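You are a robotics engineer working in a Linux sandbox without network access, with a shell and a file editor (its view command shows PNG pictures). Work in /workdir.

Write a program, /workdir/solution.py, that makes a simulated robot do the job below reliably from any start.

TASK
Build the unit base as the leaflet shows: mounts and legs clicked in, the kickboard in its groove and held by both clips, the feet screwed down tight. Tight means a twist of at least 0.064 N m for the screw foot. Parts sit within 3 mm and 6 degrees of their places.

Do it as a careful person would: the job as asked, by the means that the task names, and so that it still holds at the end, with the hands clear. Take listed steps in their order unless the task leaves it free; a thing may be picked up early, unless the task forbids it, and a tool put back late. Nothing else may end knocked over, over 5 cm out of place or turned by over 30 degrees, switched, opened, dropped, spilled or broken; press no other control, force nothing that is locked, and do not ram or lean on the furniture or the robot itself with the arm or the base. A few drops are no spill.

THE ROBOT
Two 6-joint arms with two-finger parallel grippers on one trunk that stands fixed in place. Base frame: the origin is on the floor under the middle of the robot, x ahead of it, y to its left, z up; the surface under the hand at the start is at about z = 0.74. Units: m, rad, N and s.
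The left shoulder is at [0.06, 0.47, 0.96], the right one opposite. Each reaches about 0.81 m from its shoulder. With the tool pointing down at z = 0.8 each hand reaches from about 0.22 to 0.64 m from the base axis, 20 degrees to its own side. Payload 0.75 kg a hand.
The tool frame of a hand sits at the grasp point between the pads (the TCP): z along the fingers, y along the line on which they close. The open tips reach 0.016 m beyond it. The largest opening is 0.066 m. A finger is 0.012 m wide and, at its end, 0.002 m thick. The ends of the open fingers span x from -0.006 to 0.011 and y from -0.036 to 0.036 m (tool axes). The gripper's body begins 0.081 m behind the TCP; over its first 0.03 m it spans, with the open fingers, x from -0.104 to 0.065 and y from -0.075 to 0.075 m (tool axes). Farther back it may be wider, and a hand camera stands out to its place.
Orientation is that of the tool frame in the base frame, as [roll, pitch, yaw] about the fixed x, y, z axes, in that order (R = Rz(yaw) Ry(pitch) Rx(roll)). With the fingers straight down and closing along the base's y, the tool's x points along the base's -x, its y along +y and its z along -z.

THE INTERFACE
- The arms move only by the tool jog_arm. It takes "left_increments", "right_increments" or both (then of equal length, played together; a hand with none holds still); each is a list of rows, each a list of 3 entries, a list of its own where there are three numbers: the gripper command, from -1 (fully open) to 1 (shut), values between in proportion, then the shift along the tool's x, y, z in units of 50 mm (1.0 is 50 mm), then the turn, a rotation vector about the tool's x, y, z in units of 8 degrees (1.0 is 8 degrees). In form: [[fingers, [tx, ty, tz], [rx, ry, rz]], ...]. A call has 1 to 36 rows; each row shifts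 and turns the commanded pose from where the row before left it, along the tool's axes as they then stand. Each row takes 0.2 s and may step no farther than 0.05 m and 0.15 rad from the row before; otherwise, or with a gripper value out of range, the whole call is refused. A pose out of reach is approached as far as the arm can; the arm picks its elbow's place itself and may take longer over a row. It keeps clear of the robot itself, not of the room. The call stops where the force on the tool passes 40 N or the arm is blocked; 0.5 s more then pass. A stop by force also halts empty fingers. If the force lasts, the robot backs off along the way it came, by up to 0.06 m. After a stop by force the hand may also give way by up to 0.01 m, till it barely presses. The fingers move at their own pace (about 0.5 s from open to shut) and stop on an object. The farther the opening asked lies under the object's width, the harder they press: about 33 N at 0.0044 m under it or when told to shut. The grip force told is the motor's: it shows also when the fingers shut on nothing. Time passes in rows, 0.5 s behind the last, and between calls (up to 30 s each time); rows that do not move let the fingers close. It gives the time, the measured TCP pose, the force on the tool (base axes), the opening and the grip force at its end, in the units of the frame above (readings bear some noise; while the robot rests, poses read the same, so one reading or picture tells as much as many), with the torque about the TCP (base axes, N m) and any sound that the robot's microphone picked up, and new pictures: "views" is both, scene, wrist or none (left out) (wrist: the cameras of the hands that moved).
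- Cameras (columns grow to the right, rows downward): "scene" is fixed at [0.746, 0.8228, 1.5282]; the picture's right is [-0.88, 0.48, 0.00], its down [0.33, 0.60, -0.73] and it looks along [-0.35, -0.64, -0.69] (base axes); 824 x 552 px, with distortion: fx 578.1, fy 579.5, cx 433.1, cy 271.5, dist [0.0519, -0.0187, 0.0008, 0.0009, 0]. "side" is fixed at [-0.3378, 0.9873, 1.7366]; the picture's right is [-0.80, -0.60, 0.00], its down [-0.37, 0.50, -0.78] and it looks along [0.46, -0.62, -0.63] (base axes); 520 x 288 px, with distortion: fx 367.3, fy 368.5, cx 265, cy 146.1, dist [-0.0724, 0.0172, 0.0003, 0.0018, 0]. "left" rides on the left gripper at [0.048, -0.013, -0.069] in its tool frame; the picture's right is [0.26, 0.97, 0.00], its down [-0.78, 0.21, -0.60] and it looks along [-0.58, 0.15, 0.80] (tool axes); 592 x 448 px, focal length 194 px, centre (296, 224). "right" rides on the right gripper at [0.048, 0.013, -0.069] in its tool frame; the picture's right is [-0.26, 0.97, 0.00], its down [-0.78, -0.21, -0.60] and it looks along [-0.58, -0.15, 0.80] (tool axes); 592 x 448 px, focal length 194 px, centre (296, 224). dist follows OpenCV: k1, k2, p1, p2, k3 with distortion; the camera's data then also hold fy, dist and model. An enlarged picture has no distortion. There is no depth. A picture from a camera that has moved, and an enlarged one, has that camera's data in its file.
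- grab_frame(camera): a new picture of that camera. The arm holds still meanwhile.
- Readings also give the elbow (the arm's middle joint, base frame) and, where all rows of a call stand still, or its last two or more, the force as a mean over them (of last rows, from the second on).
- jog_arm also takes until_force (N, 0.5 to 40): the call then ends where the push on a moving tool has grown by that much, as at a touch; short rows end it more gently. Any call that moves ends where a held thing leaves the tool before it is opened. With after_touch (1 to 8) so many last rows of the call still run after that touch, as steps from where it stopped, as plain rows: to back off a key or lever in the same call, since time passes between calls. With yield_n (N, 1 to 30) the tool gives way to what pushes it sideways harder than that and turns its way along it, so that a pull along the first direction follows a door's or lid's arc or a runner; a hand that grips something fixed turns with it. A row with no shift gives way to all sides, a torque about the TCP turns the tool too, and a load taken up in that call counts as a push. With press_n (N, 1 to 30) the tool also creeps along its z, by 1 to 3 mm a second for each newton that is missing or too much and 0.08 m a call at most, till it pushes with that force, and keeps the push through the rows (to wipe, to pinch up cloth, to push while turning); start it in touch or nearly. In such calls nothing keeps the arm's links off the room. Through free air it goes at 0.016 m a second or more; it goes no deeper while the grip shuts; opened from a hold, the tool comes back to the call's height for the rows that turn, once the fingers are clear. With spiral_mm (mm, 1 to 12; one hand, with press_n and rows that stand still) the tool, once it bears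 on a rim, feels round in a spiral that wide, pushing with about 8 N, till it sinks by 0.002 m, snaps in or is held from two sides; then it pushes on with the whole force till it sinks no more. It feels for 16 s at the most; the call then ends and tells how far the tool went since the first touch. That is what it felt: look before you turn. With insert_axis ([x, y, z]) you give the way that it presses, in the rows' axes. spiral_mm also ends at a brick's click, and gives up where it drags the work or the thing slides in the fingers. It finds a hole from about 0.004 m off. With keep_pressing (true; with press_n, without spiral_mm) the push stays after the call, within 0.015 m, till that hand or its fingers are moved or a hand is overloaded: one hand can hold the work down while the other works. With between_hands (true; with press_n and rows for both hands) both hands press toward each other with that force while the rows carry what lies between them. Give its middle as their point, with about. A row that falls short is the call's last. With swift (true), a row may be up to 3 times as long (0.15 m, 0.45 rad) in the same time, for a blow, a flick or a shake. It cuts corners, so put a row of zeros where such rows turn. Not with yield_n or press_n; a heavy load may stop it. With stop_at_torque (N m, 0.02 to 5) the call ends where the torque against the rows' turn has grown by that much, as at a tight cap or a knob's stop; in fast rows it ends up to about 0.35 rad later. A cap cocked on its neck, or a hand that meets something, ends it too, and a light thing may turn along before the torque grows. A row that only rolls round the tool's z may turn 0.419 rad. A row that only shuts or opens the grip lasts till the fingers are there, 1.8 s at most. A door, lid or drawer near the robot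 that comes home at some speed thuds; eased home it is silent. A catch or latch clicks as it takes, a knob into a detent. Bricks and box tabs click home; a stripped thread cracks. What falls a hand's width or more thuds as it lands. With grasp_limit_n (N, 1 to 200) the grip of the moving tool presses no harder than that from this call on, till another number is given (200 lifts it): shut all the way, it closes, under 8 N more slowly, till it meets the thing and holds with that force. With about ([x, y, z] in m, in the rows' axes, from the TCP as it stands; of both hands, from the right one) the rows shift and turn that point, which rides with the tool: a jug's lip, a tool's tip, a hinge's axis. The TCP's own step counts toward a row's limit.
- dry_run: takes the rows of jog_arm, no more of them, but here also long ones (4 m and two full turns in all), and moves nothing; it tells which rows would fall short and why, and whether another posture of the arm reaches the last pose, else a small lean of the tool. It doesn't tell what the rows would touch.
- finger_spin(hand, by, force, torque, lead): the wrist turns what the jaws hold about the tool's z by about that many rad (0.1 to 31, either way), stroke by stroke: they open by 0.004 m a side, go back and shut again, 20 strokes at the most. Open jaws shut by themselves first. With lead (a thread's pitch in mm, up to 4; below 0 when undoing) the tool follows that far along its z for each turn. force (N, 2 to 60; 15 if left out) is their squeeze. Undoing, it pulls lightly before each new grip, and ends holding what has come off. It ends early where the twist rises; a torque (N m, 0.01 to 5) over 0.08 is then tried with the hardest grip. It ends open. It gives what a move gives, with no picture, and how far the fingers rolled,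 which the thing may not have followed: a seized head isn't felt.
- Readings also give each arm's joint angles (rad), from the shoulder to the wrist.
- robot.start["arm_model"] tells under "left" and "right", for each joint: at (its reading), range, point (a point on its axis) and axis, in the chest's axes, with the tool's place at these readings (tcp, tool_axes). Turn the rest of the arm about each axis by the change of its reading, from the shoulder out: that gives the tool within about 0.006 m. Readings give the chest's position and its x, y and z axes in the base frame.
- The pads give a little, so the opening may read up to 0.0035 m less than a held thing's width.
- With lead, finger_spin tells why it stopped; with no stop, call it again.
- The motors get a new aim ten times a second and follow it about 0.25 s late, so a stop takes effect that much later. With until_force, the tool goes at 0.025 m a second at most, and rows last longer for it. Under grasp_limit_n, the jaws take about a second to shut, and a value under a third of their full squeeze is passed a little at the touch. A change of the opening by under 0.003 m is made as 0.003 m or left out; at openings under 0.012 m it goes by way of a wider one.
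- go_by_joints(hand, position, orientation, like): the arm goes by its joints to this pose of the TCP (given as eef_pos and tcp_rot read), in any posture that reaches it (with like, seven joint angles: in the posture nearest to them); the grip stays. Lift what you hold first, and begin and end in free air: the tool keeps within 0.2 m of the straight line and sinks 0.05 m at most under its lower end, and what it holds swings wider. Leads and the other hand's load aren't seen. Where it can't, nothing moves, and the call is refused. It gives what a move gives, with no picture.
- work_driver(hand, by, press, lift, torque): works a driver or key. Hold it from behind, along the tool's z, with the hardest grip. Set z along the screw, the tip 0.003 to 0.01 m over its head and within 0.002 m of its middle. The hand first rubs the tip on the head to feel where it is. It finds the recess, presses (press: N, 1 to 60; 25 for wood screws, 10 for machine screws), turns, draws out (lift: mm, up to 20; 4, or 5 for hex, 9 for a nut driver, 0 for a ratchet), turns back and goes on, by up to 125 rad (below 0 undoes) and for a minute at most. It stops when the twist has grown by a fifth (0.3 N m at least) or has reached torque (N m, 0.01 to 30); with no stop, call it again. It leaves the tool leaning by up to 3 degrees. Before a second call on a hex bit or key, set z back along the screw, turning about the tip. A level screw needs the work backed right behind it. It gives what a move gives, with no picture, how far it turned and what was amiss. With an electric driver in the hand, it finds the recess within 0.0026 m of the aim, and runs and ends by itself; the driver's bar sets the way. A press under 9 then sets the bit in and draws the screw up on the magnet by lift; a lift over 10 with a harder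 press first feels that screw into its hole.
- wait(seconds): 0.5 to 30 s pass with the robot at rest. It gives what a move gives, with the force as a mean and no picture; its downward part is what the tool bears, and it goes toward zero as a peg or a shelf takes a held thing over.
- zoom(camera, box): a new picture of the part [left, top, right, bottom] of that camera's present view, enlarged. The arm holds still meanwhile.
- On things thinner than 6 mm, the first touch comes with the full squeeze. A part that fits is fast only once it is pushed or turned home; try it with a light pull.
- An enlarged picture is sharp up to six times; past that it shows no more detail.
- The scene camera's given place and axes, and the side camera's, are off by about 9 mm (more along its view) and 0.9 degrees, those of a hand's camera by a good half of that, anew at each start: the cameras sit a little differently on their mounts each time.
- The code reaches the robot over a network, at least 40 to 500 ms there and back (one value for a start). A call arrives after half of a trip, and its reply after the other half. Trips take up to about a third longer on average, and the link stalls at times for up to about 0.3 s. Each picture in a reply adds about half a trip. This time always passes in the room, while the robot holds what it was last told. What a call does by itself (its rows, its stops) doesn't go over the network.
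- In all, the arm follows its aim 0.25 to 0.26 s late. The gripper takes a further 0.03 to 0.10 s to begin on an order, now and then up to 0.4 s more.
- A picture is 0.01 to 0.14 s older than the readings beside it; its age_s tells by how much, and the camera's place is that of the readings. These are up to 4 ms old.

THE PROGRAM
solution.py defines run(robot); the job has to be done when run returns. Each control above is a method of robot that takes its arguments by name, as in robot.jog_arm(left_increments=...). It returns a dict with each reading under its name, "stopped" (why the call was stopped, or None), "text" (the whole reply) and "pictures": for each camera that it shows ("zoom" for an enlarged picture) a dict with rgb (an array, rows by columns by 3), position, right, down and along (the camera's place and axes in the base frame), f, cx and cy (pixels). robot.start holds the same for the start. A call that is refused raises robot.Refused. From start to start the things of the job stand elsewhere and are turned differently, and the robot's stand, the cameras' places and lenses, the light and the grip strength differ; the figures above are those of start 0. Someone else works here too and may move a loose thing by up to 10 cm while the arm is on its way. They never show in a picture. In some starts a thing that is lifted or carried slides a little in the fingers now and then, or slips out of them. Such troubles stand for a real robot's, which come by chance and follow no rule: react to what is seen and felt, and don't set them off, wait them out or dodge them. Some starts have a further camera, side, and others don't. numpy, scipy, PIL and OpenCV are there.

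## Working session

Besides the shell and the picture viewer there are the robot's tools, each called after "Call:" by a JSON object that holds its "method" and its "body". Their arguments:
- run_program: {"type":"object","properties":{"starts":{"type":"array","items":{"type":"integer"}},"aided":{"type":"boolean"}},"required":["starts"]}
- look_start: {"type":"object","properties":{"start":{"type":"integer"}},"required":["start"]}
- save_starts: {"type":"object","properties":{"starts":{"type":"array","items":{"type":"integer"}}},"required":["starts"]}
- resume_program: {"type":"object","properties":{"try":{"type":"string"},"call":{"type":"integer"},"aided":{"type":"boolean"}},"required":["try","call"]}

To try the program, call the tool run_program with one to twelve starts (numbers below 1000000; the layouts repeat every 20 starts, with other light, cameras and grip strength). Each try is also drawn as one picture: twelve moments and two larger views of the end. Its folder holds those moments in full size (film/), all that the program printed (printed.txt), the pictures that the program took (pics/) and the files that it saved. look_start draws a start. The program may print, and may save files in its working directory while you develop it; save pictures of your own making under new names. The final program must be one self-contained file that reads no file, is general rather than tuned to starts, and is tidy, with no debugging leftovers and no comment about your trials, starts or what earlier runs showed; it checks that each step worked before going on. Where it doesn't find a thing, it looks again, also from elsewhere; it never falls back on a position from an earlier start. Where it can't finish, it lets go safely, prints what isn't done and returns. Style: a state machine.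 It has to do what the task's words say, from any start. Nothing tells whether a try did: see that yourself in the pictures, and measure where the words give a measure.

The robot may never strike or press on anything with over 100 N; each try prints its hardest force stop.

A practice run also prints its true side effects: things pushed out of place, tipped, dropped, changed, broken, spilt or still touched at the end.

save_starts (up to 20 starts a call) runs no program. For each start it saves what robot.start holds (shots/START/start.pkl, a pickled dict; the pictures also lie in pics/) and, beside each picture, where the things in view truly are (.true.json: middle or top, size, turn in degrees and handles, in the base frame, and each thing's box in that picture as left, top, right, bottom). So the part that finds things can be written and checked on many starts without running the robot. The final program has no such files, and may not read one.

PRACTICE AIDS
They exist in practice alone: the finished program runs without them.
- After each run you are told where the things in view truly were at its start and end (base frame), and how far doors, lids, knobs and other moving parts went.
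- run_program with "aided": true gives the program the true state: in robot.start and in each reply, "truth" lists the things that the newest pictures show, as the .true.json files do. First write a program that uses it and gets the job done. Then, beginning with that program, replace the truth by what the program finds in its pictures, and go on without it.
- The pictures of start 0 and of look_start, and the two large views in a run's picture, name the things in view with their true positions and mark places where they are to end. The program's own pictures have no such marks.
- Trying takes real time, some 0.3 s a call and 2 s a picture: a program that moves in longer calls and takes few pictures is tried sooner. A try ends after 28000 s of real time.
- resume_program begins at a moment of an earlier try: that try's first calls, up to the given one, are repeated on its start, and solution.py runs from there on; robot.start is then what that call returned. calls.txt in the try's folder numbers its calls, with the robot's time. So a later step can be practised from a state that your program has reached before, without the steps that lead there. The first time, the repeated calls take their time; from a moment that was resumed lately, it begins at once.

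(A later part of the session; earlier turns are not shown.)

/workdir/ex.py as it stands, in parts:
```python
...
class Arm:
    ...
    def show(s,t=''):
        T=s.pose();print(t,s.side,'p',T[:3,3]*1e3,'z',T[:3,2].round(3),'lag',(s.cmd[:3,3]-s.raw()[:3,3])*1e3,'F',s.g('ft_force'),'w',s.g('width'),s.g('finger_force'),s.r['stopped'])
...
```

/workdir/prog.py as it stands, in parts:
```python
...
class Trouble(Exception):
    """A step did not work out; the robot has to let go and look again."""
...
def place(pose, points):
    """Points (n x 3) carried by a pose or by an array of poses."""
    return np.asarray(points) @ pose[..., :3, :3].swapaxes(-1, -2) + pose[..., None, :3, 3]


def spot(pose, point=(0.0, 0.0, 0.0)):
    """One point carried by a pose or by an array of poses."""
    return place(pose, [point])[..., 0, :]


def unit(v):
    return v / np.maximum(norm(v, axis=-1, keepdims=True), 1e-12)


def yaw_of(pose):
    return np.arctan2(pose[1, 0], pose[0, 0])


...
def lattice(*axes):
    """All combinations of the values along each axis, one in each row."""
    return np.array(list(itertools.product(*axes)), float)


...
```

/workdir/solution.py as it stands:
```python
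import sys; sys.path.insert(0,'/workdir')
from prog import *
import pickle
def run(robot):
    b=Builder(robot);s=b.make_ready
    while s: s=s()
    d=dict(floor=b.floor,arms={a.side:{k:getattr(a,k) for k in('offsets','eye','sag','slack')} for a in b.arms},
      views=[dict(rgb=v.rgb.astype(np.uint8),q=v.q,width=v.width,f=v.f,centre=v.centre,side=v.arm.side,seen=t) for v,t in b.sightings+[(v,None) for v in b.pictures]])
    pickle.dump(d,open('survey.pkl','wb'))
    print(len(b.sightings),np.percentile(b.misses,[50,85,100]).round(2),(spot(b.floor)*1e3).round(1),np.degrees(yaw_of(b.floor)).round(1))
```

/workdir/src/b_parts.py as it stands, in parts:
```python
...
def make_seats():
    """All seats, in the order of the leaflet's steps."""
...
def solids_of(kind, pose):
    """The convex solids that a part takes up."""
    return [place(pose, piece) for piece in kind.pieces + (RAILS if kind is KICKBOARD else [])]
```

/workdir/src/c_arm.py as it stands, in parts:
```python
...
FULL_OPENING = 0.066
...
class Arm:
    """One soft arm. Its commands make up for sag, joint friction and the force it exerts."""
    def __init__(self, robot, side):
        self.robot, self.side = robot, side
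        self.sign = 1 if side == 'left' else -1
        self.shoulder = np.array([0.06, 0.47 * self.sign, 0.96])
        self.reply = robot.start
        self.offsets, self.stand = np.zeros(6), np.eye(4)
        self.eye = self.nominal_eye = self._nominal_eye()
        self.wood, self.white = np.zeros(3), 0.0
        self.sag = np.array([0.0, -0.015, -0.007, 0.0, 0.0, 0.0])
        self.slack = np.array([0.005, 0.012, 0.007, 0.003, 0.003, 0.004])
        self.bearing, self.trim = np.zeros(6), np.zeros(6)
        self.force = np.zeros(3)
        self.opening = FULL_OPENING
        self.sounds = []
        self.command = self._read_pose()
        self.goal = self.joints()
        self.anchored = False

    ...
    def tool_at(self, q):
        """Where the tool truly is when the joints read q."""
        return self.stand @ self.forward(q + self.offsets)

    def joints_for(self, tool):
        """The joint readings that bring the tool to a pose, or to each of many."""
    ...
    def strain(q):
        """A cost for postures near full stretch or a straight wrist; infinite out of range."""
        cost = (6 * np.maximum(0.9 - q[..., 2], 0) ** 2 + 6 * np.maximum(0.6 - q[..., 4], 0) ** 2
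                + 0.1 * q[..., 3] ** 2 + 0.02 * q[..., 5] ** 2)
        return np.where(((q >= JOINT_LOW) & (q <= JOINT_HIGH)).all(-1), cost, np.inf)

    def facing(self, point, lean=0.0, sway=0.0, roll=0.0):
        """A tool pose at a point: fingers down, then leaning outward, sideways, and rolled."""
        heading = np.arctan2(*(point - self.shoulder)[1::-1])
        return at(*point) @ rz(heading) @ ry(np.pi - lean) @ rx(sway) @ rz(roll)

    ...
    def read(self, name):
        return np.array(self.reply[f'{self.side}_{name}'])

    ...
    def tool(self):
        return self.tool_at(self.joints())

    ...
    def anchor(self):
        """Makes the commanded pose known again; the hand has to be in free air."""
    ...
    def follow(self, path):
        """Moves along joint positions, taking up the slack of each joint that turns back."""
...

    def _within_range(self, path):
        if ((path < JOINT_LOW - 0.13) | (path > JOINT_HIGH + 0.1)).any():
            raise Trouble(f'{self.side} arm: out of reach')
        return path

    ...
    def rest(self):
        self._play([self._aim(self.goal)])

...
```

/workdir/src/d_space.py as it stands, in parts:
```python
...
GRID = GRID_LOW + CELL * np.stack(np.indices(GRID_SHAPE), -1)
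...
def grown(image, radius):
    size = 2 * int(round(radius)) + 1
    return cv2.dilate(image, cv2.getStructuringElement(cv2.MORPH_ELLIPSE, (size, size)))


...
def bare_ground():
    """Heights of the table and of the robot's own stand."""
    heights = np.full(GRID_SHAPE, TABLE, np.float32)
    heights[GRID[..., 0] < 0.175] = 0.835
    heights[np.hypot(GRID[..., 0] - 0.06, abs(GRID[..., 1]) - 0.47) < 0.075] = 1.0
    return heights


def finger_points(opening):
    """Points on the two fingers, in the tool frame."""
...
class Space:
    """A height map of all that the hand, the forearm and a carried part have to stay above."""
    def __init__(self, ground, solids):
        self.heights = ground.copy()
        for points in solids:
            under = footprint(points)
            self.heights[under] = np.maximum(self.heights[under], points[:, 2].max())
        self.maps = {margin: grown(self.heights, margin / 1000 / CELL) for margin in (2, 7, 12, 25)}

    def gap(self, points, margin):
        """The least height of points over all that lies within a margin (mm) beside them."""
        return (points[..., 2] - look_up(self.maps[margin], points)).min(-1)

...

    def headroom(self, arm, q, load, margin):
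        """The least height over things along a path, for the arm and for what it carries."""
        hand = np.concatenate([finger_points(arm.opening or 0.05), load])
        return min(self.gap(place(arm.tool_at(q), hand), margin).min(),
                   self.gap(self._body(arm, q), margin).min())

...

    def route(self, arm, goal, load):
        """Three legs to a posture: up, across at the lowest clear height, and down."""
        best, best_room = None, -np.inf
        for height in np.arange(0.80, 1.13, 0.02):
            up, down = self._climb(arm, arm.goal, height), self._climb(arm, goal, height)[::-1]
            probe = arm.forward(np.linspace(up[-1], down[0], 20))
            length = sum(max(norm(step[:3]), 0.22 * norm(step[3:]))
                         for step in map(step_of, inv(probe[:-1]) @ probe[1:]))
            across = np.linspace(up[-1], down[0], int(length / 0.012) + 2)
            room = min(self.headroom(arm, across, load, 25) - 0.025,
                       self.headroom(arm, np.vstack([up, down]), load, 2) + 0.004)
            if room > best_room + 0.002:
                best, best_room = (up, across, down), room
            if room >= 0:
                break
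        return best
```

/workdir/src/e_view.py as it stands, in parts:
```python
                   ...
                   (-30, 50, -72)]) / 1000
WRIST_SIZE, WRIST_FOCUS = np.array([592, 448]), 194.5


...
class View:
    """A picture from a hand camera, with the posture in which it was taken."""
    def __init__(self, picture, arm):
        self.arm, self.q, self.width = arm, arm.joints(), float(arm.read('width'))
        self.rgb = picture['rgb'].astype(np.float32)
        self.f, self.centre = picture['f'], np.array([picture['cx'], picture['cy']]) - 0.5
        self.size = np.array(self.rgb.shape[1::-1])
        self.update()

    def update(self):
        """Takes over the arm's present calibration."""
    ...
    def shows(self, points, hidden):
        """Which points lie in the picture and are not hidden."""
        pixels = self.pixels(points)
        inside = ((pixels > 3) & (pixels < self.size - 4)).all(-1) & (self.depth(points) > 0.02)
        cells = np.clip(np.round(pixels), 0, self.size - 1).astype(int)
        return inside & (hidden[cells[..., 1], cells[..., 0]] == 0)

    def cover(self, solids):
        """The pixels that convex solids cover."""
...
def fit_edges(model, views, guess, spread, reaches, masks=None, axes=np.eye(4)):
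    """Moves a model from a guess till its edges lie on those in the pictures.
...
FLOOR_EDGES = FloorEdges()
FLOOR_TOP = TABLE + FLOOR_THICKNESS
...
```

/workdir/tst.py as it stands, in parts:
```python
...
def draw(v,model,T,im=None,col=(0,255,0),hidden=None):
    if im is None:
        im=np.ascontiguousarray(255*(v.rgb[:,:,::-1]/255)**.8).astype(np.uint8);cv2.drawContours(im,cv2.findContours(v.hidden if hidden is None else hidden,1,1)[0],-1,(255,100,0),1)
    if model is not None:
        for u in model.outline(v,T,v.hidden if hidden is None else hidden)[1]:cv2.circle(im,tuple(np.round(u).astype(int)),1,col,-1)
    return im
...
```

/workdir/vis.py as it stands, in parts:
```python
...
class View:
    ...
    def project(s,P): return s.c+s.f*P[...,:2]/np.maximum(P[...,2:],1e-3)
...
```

View /workdir/start0/pics/000_scene.png

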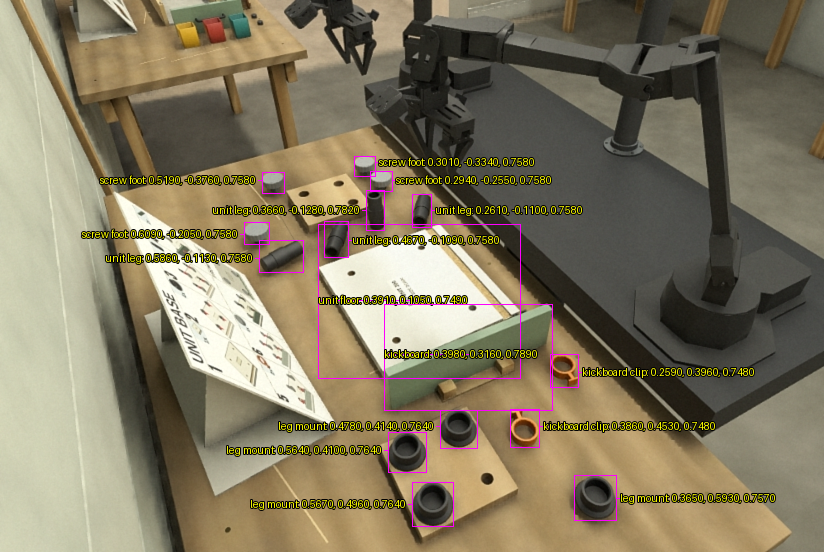

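```bash
cd /workdir; for r in 014 018 019 020; do echo "#### $r"; cat runs/${r}_start0/solution.py | cut -c1-260; tail -22 runs/${r}_start0/printed.txt | cut -c1-170; done
```

```text
#### 014
import sys; sys.path.insert(0,'/workdir')
from ex2 import *
import ex2
def run(robot):
    arms,k=restore(robot,'l1');L,R=arms.values();B=k['B'];a=R
    ex2.PAD[0]=.001
    M=T_(p=(.294,-.255,.74));Rt=down(a.head(M[:3,3]));T=tool_at(ap(M,(0,0,.028)),Rt)
    travel(a,up(T,.05));a.still();M=locate(a,'foot',M,[.008]*3+[.02]*3);T=tool_at(ap(M,(0,0,.028)),Rt)
    fine(a,T,.001);shut(a);a.show('foot');G=inv(a.pose())@M;line(a,up(a.pose(),.04),.004)
    H=B@T_(p=(*HOLES[0],.0895));T=align(G,T_(down(a.head(H[:3,3]))),H[:3,3],B[:3,2])
    travel(a,up(T,.02),.92);a.still();G=inhand(a,'foot',G);B=board(a,B)
    H=B@T_(p=(*HOLES[0],.0895));T=align(G,a.pose(),H[:3,3],B[:3,2])
    fine(a,up(T,.004),.0005,point=G[:3,3]);line(a,up(T,-.008));print(ap(inv(H)@a.pose(),G[:3,3])*1e3,a.g('ft_force'),a.extra())
    push(a,(8,),G[:3,3]);print(ap(inv(H)@a.pose(),G[:3,3])*1e3)
    store(arms,'f0',B=B,G=G,H=H)
    for i in range(5):
        a.r=robot.finger_spin(hand='right',by=6.28,force=15,torque=.08,lead=3);print(a.r['time_s'],ap(inv(H)@a.pose(),G[:3,3])*1e3,a.g('ft_force'),a.g('wrist_torque'),a.g('width'),a.r['stopped'],a.extra())
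        M=locate(a,'foot',a.pose()@G,[.004]*3+[.05]*3);print(ap(inv(H),M[:3,3])*1e3)
    print({k:v for k,v in a.r.items() if not k.startswith(('left','right','text','chest'))})
inhand foot [ 4.35  0.56 36.23] [ -0.79  -1.27 -57.28] was [ 4.91 -0.56 37.69] 0.9 [0.13 0.1  0.31 0.85 1.02 3.35]
board 310 [-0.22 -0.41 -0.09] [ 0.02 -0.08  0.06]
fine [4.31 0.52]
[-0.11 -0.16 -8.42] [3.7, 2.0, 5.6] []
  push 8 [321.47   4.31 838.06] [4.8, 5.8, 13.4]  []
[-0.11  0.04 -8.54]
427.6 [ -3.18   2.41 -24.07] [-0.5, -0.8, 2.7] [-0.02, -0.02, 0.1] 0.0464 the arm has no room for the strokes ['fingers rolled: 2.653', 'strokes: 5', 'stopped: the arm ha
locate foot [319.79  -3.32 824.3 ] [-4.49  7.11 56.68] 0.4
[  7.52  -1.69 -22.3 ]
496.7 [ -4.31   5.42 -48.77] [-0.8, 0.7, 1.6] [-0.01, 0.02, 0.1] 0.0656 None ['fingers rolled: 0.035', 'strokes: 3']
locate foot [326.36   4.88 801.65] [ 0.49  5.14 57.07] 0.32
[ -0.72   4.7  -44.97]
560.9 [ -4.13   6.31 -76.38] [2.3, 5.3, 0.2] [-0.04, 0.05, -0.07] 0.066 None ['fingers rolled: 0.052', 'strokes: 3']
locate foot [325.06   1.11 761.41] [-0.54  6.41 56.94] 0.42
[  3.03   3.16 -85.21]
641.5 [ -2.57   7.19 -81.48] [-4.9, -7.6, 1.5] [0.07, -0.07, 0.0] 0.066 None ['fingers rolled: 0.035', 'strokes: 3']
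locate foot [326.76   3.06 757.09] [-2.21  5.15 57.03] 0.46
[  1.07   4.83 -89.55]
679.8 [ -5.84   6.05 -75.67] [0.8, 2.3, 0.5] [-0.09, -0.07, 0.0] 0.0356 the arm has no room for the strokes ['fingers rolled: 0.07', 'strokes: 3', 'stopped: the arm has n
locate foot [329.58   7.27 755.99] [ 0.28  3.23 57.21] 0.62
[ -3.15   7.62 -90.66]
{'stopped': 'the arm has no room for the strokes', 'time_s': 679.8, 'fingers rolled': 0.07, 'strokes': 3, 'pictures': {}}
#### 018
import sys; sys.path.insert(0,'/workdir')
from ex2 import *
def run(robot):
    arms,k=restore(robot,'l1');L,R=arms.values();B=k['B'];park(R);a=L
    M=T_(rz(np.radians(178)),(.398,.320,.745));Gt=T_(np.diag([1.,-1,-1]),(-.003,0,.088-.014));T=M@Gt
    travel(a,up(T,.09),.97);a.still();p=a.pic();v=mkview(p,a.eye);M,q,i=fit([v],'kick',M,[.008]*3+[.03]*3);dbg(v,M,'kick');print(M[:3,3]*1e3,q,i)
    T=M@Gt;a.grip=-.4;settle(a,up(T,.035),.0015);follow(a,T,.004);shut(a);a.show('kick');G=inv(a.pose())@M
    line(a,up(a.pose(),.03),.004);a.show('lifted')
    H=B@T_(p=(0,-.11205,0));T=H@inv(G);travel(a,up(T,.015),.97);a.still()
    p=a.pic();v=mkview(p,a.eye,a.eye);G2,q,i=fit([v],'kick',G,[.003,.0005,.003,.01,.05,.005],pivot=(0,0,.07),reaches=(4,3,1.5,1,.7));dbg(v,G2,'kick');print(log6(inv(G)@G2)*1e3,q,i)
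    B=board(a,B);H=B@T_(p=(0,-.11205,0))
    store(arms,'k0',B=B,G=G,H=H)
    A=H@T_(rx(.15),(0,.004,.0012));settle(a,up(A@inv(G),.004),.001,G[:3,3])
    def rep(t): print(t,log6(inv(H)@a.pose()@G)*1e3,a.g('ft_force'),a.extra())
    follow(a,up(A@inv(G),-.004));rep('down')
    A=H@T_(rx(.15),(0,-.003,-.006));follow(a,A@inv(G),.001);rep('slide')
    A=H@T_(rx(0),(0,-.002,-.008));follow(a,A@inv(G),.001);rep('upright')
    A=H@T_(rx(0),(0,0,-.012));follow(a,A@inv(G),.001);rep('deep')
    push(a,(10,15,20),G[:3,3]);rep('push');relax(a);shut(a,-.4);line(a,up(a.pose(),.04),.005);a.grip=-1
    B=board(a,B);store(arms,'k1',B=B)
[400.98 320.64 744.07] 0.6166666666666667 {'sd': array([0.01, 0.  , 0.  , 0.01, 0.02, 0.  ]), 'rms': np.float64(0.22287484525718473), 'mean': np.float64(-0.23322690130113
settle [0.61]
kick left p [401.7  318.29 818.36] z [ 0.01  0.04 -1.  ] lag [2.95 1.26 1.79] F [0.1, -1.7, 4.0] w 0.0156 32.8 None
lifted left p [399.79 319.23 845.1 ] z [ 0.    0.04 -1.  ] lag [ 9.69 -2.86 15.23] F [0.1, 0.6, -7.2] w 0.0156 33.2 None
[0. 0. 0. 0. 0. 0.] 0 None
board 54 [ 0.68 -0.94  2.35] [-0.53 -0.1  -0.01]
settle [1.56 0.78]
down [ -0.58   3.51  -2.76 149.63  -1.     1.95] [0.0, -0.9, -0.1] []
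slide [ -2.44   1.39  -6.55 151.06   0.21   8.56] [1.7, -1.3, -1.4] []
upright [-4.94  1.04 -9.14 10.35  6.36 10.64] [-2.0, 4.9, 0.3] []
deep [-4.93  1.47 -9.26  5.47  6.67 12.67] [-4.7, 9.3, 9.5] []
  push 10 [279.43 108.66 750.99] [-1.1, 2.0, 10.0]  []
  push 15 [279.7  108.66 751.02] [-1.4, 1.8, 14.4]  []
  push 20 [279.8  108.95 751.01] [0.5, -0.5, 18.9]  []
push [-5.39  2.03 -9.26  8.53  9.41 12.58] [0.5, -0.5, 18.9] []
board 96 [-0.4   0.52 -0.6 ] [ 0.24 -0.33 -0.04]
#### 019
import sys; sys.path.insert(0,'/workdir')
from ex2 import *
def run(robot):
    arms,k=restore(robot,'k1');L,R=arms.values();B=k['B'];a=L
    M=B@T_(p=(0,-.112,-.005));Gt=T_(np.diag([1.,-1,-1]),(-.003,0,.088-.014));T=M@Gt
    a.grip=-.4;settle(a,up(T,.035),.0015);follow(a,T,.004);shut(a);line(a,T_(p=(0,-.004,0))@a.pose(),.001);a.show('shift');relax(a);shut(a,-.4);line(a,up(a.pose(),.04),.005);a.grip=-1
    M=T_(rz(np.radians(-15)),(.386,.453,.74))@T_(p=(0,.0073,0));Gt=T_(rz(np.pi/2)@np.diag([1.,-1,-1]),(0,-.003,.018));T=M@Gt
    travel(a,up(T,.05),.96);a.still();M=locate(a,'clip',M,[.008]*3+[.01,.01,.1],c=(0,0,.01));T=M@Gt
    settle(a,up(T,.025),.0012);follow(a,T,.004);shut(a);a.show('clip');G=inv(a.pose())@M
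    line(a,up(a.pose(),.03),.004)
    H=B@T_(p=(*HOLES[0],.0895));T=H@inv(G);travel(a,up(T,.015),.93);a.still()
    G=inhand(a,'clip',G,c=(0,0,.01),pivot=(0,0,.008));B=board(a,B);H=B@T_(p=(*HOLES[0],.0895));T=H@inv(G)
    def rep(t): print(t,log6(inv(H)@a.pose()@G)*1e3,a.g('ft_force'),a.extra())
    settle(a,up(T,.005),.0007,G[:3,3]);store(arms,'c0p',B=B,G=G,H=H)
    for d in(.004,.01,.016,.022,.028,.034):follow(a,up(T,-d));rep(d)
    push(a,(10,15,20,25,30),G[:3,3]);rep('push');relax(a);shut(a,-1);line(a,up(a.pose(),.05),.005);a.pic()
settle [1.51 0.64]
shift left p [280.2  106.77 827.58] z [-0.01 -0.   -1.  ] lag [ 1.58 -7.53  5.21] F [-3.1, 7.4, 2.8] w 0.0156 33.3 None
locate clip [391.16 460.01 738.03] [ 0.19  0.09 57.3 ] 1.0
settle [271.31 271.23 270.07 258.13 305.7  349.72 350.43  95.12]
clip left p [388.27 367.14 876.21] z [-0.26  0.07 -0.96] lag [ -17.06 -405.95  -44.62] F [-0.3, 0.6, 1.8] w 0.0 24.0 None
Traceback (most recent call last):
  File "solution.py", line 11, in run
    H=B@T_(p=(*HOLES[0],.0895));T=H@inv(G);travel(a,up(T,.015),.93);a.still()
                                           ~~~~~~^^^^^^^^^^^^^^^^^^
  File "/workdir/ex2.py", line 7, in travel
    A=a.pose();a.go(up(A,max(0,z-A[2,3])));a.go(up(T,max(0,z-T[2,3])));return a.go(T)
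                                           ~~~~^^^^^^^^^^^^^^^^^^^^^^^
  File "/workdir/ex.py", line 38, in go
    qd=ik(T[:3,3],T[:3,:3],s.side)-s.off
       ~~~~~~~~~~~~~~~~~~~~~~~~~~~^~~~~~
TypeError: unsupported operand type(s) for -: 'NoneType' and 'float'
#### 020
import sys; sys.path.insert(0,'/workdir')
from ex2 import *
def run(robot):
    arms,k=restore(robot,'k1');L,R=arms.values();B=k['B'];a=L
    M=B@T_(p=(0,-.112,-.005));Gt=T_(np.diag([1.,-1,-1]),(-.003,0,.088-.014));T=M@Gt
    a.grip=-.4;settle(a,up(T,.035),.0015);follow(a,T,.004);shut(a);line(a,T_(p=(0,-.004,0))@a.pose(),.001);a.show('shift');relax(a);shut(a,-.4);line(a,up(a.pose(),.04),.005);a.grip=-1
    M=T_(rz(np.radians(-15)),(.386,.453,.74))@T_(p=(0,.0073,0));Gt=T_(rz(-np.pi/2)@np.diag([1.,-1,-1]),(0,.003,.018));T=M@Gt
    travel(a,up(T,.05),.96);a.still();M=locate(a,'clip',M,[.008]*3+[.01,.01,.1],c=(0,0,.01));T=M@Gt
    settle(a,up(T,.025),.0012);follow(a,T,.004);shut(a);a.show('clip');G=inv(a.pose())@M
    line(a,up(a.pose(),.03),.004)
    H=B@T_(p=(*HOLES[0],.0895));T=H@inv(G);travel(a,up(T,.015),.93);a.still()
    G=inhand(a,'clip',G,c=(0,0,.01),pivot=(0,0,.008));B=board(a,B);H=B@T_(p=(*HOLES[0],.0895));T=H@inv(G)
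    def rep(t): print(t,log6(inv(H)@a.pose()@G)*1e3,a.g('ft_force'),a.extra())
    settle(a,up(T,.005),.0007,G[:3,3]);store(arms,'c0p',B=B,G=G,H=H)
    for d in(.004,.01,.016,.022,.028,.034):follow(a,up(T,-d));rep(d)
    push(a,(10,15,20,25,30),G[:3,3]);rep('push');relax(a);shut(a,-1);line(a,up(a.pose(),.05),.005);a.pic()
settle [1.49]
shift left p [278.81 101.64 830.28] z [ 0. -0. -1.] lag [ 1.26 -7.13  7.58] F [-3.5, 6.4, -1.8] w 0.0156 33.3 None
locate clip [390.91 456.78 741.53] [ 0.11  0.19 57.3 ] 1.0
settle [1.92 0.75]
clip left p [391.73 461.12 759.07] z [-0.   -0.01 -1.  ] lag [0.86 1.08 0.01] F [0.6, 0.2, 7.8] w 0.0398 33.0 None
inhand clip [ 3.1  -0.06 17.71] [  0.01  -0.5  -57.3 ] was [ 4.32 -0.32 17.56] 0.98 [0.08 0.09 0.16 0.36 0.5  0.25]
board 191 [-0.13  0.53 -1.65] [-0.05  0.46  0.08]
settle [0.82 0.32]
0.004 [-0.02  0.15 -3.99 -1.79  0.33  0.36] [0.2, -2.5, 1.5] []
0.01 [-0.22  0.85 -9.89 -1.84  0.27  0.09] [0.1, -2.1, 2.5] []
0.016 [ -0.64   0.52 -15.92  -3.69   0.62  -0.03] [-0.1, -0.9, 1.9] []
0.022 [ -0.91   0.57 -21.92  -3.66   0.27   1.59] [0.2, -1.7, 2.0] []
0.028 [ -0.46   0.49 -27.44  -3.77   0.28   1.38] [0.2, -0.9, 2.5] []
0.034 [ -0.96   0.83 -32.85  -2.94  -1.01   1.28] [1.4, -2.6, 6.1] []
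  push 10 [323.2    5.01 814.05] [2.3, -5.3, 11.9]  []
  push 15 [323.21   5.01 814.05] [3.1, -5.1, 15.4]  []
  push 20 [323.26   5.02 813.9 ] [-0.4, -0.7, 17.9]  []
  push 25 [323.35   5.03 813.81] [-0.6, 4.2, 21.4]  []
  push 30 [323.49   5.03 813.7 ] [3.1, -5.4, 28.9]  []
push [ -1.31   1.1  -33.32  -2.01   0.09   2.12] [3.1, -5.4, 28.9] []
```

```bash
cd /workdir; cat > src/h_robot.py <<'EOF'


# ------------------------------------------------------------------------ moving and looking

TABLE_POINTS = lattice(np.arange(0.2, 0.82, 0.03), np.arange(-0.75, 0.76, 0.03), [TABLE + 0.02])
ON_THE_TABLE = (0.004, 0.004, 0.0007, 0.003, 0.003, 0.02)


class Workplace:
    """The arms, what is known of the things on the table, and the ways to move and look."""

    def __init__(self, robot):
        self.robot = robot
        self.arms = [Arm(robot, 'left'), Arm(robot, 'right')]
        self.active = None
        self.random = np.random.default_rng(0)
        self.floor = self.table = None
        self.seats, self.parts = make_seats(), []
        self.ground = np.maximum(bare_ground(), np.where(GRID[..., 0] < 0.58, 0.86, 0.94))
        self.ground = self.ground.astype(np.float32)

    # What is known

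    def seat_pose(self, seat):
        pose = self.floor @ seat.local
        if seat.kind is FOOT and seat.done:
            pose = pose @ at(z=FOOT_TIGHT - seat.local[2, 3])
        return pose

    def things(self, without=()):
        """Kind and pose of each seated or loose part."""
        return ([(seat.kind, self.seat_pose(seat)) for seat in self.seats
                 if seat.filled and seat not in without]
                + [(part.kind, part.pose) for part in self.parts if part not in without])

    def space(self, without=(), parts=True):
        solids = [] if self.floor is None else [place(self.floor, FLOOR_BLOCK)]
        for kind, pose in self.things(without) if parts else ():
            solids += solids_of(kind, pose)
        return Space(self.ground, solids)

    # Moving

    def travel(self, arm, goal):
        """Brings an arm to a posture, over everything, once the other arm has made room."""
        if self.active not in (arm, None):
            self.park(self.active)
        self.active = arm
        arm.force, arm.trim = np.zeros(3), np.zeros(6)
        up, across, down = self.space().route(arm, arm.within_range(goal))
        if len(up) > 2:
            arm.follow(up[1:])
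        arm.anchor()
        arm.follow(np.vstack([across[::2], across[-1]]))
        if len(down) > 2:
            arm.follow(down[1:])

    def park(self, arm):
        self.active = arm
        self.travel(arm, arm.joints_for(arm.facing(np.array([0.36, 0.53 * arm.sign, 1.04]))))
        self.active = None

    # Looking

    def view(self, arm):
        return View(self.robot.grab_frame(camera=arm.side)['pictures'][arm.side], arm)

    def close_up(self, arm, points):
        """An enlarged picture of some points."""
        size = arm.sight.size
        pixels = arm.sight.project(place(inv(arm.tool() @ arm.eye), points))
        low, high = np.clip([pixels.min(0) - 18, pixels.max(0) + 18], 0, size)
        half = size / 2 * np.clip(((high - low) / size).max(), 0.2, 1)
        middle = np.clip((low + high) / 2, half, size - half)
        box = np.r_[middle - half, middle + half].tolist()
        return View(self.robot.zoom(camera=arm.side, box=box)['pictures']['zoom'], arm)

    def outlooks(self, arm, tools, targets):
        """The safe postures among some tool poses, their cameras' places and what they show."""
        postures, space, sight = arm.joints_for(np.array(tools)), self.space(), arm.sight
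        postures = np.array([q for q in postures[arm.strain(postures) < 0.5]
                             if space.headroom(arm, q[None], 25) > 0.03]).reshape(-1, 6)
        if not len(postures):
            raise Trouble('no place to look from')
        cameras = arm.tool_at(postures) @ arm.eye
        shown = sight.shows(place(sight.camera @ inv(cameras), targets), sight.hidden)
        return postures, spot(cameras), shown

    def visit(self, arm, postures):
        """Goes to each of some postures, with open jaws, and comes to rest there."""
        for q in postures:
            self.travel(arm, q)
            arm.opening = FULL_OPENING
            arm.rest()
            yield q

    def views(self, arm, targets, count, least=0.0):
        """Yields wide views of the targets, from postures unlike each other."""
        draws = self.random.uniform([0.22, -0.08, 0.92, -0.4, -0.4, -1.7],
                                    [0.66, 0.62, 1.06, 0.6, 0.4, 1.7], (900, 6))
        draws[:, 1] *= arm.sign
        postures, eyes, shown = self.outlooks(
            arm, [arm.facing(draw[:3], *draw[3:]) for draw in draws], targets)
        distance = norm(targets - eyes[:, None], axis=2)
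        worth = shown * np.minimum(0.36 / distance, 1) ** 3 * (shown.mean(1)[:, None] >= least)
        traits = np.c_[eyes / 0.25, postures[:, 3:] / 2.5]
        need, novelty, chosen = np.ones(len(targets)), np.ones(len(postures)), []
        for _ in range(count):
            best = (np.sqrt(worth @ need) * novelty).argmax()
            chosen.append(postures[best])
            need = need * (1 - 0.5 * worth[best])
            novelty = np.minimum(novelty, norm(traits - traits[best], axis=1))
        for _ in self.visit(arm, sorted(chosen, key=lambda q: q[0] * arm.sign)):
            yield self.view(arm)

    def close_views(self, arm, kind, pose, thing, count=2):
        """Enlarged, slanting and unhindered views of a part or a filled seat, from several sides."""
        middle, corners = spot(pose, kind.middle), place(pose, kind.corners)
        draws = self.random.uniform([-0.14, -0.04, 0.06, -0.6, -0.6, -2.6],
                                    [0.08, 0.04, 0.2, 0.9, 0.6, 2.6], (1500, 6))
        targets = corners[::len(corners) // 24]
        postures, eyes, shown = self.outlooks(
            arm, [arm.facing(middle, *draw[3:]) @ at(*-draw[:3]) for draw in draws], targets)
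        rays = eyes[:, None] - targets
        along = targets[:, None] + unit(rays)[:, :, None] * np.linspace(0.02, 0.15, 14)[:, None]
        clear = self.space(without=[thing]).gap(along, 2) > 0
        ways, distance = unit(eyes - middle), norm(eyes - middle, axis=1)
        worth = (0.01 + (shown & clear).mean(1)) ** 2 * np.exp(
            -((ways[:, 2] - 0.7) / 0.35) ** 2 - 3 * distance - 0.1 * norm(postures - arm.goal, axis=1))
        chosen = []
        for _ in range(count):
            chosen.append(postures[worth.argmax()])
            worth = worth * np.minimum(norm(ways - ways[worth.argmax()], axis=1), 0.8)
        return [self.close_up(arm, corners) for _ in self.visit(arm, chosen)]

    def fit_floor(self, views, reaches, spread):
        """Fits the floor board near where it was, leaving out what the parts hide."""
        solids = [solid for thing in self.things() for solid in solids_of(*thing)]
        masks = [view.hidden | grown(view.cover(solids + view.load), 5) for view in views]
        return fit_edges(FLOOR_EDGES, views, self.floor, spread, reaches, masks)

    def track_floor(self, views):
        """Follows the floor board, which may have slid a little."""
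        for reaches, looseness in (((5, 3, 2), 1), ((20, 12, 7, 4, 2), 4)):
            fit = self.fit_floor(views, reaches, np.multiply(ON_THE_TABLE, looseness))
            if fit.share > 0.7 and fit.matched > 50:
                self.floor = at(*fit.pose[:2, 3], FLOOR_TOP) @ rz(yaw_of(fit.pose))
                return fit.pose
        raise Trouble('the floor board is not where it was')
EOF
python3 - <<'EOF'
import re
def sub(f,a,b,n=1):
    s=open(f).read();assert s.count(a)>=1,(f,a);open(f,'w').write(s.replace(a,b) if n==0 else s.replace(a,b,n))
c='src/c_arm.py'
sub(c,'_within_range','within_range',0)
sub(c,"        self.opening = FULL_OPENING\n","        self.opening = FULL_OPENING\n        self.load, self.sight = [], None\n")
d='src/d_space.py'
sub(d,'def headroom(self, arm, q, load, margin):','def headroom(self, arm, q, margin):')
sub(d,"np.concatenate([finger_points(arm.opening or 0.05), load])","np.concatenate([finger_points(arm.opening or 0.05), *arm.load])")
sub(d,'def route(self, arm, goal, load):','def route(self, arm, goal):')
sub(d,'across, load, 25)','across, 25)');sub(d,'down]), load, 2)','down]), 2)')
sub(d,"for margin in (2, 7, 12, 25)}\n","for margin in (2, 7, 12, 25)}\n        self.maps['above'] = np.maximum(self.maps[25], 0.81)\n")
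sub(d,'self.headroom(arm, across, 25) - 0.025',"self.headroom(arm, across, 'above') - 0.025")
e='src/e_view.py'
sub(e,'_pixels','project',0)
sub(e,"WRIST_SIZE, WRIST_FOCUS = np.array([592, 448]), 194.5\n","")
sub(e,"        self.update()\n","        self.load = [place(arm.tool(), solid) for solid in arm.load]\n        self.update()\n")
EOF
grep -n "route\|headroom" src/*.py | head -20
```

```text
src/d_space.py:87:    def headroom(self, arm, q, margin):
src/d_space.py:107:    def route(self, arm, goal):
src/d_space.py:116:            room = min(self.headroom(arm, across, 'above') - 0.025,
src/d_space.py:117:                       self.headroom(arm, np.vstack([up, down]), 2) + 0.004)
src/h_robot.py:50:        up, across, down = self.space().route(arm, arm.within_range(goal))
src/h_robot.py:82:                             if space.headroom(arm, q[None], 25) > 0.03]).reshape(-1, 6)
```

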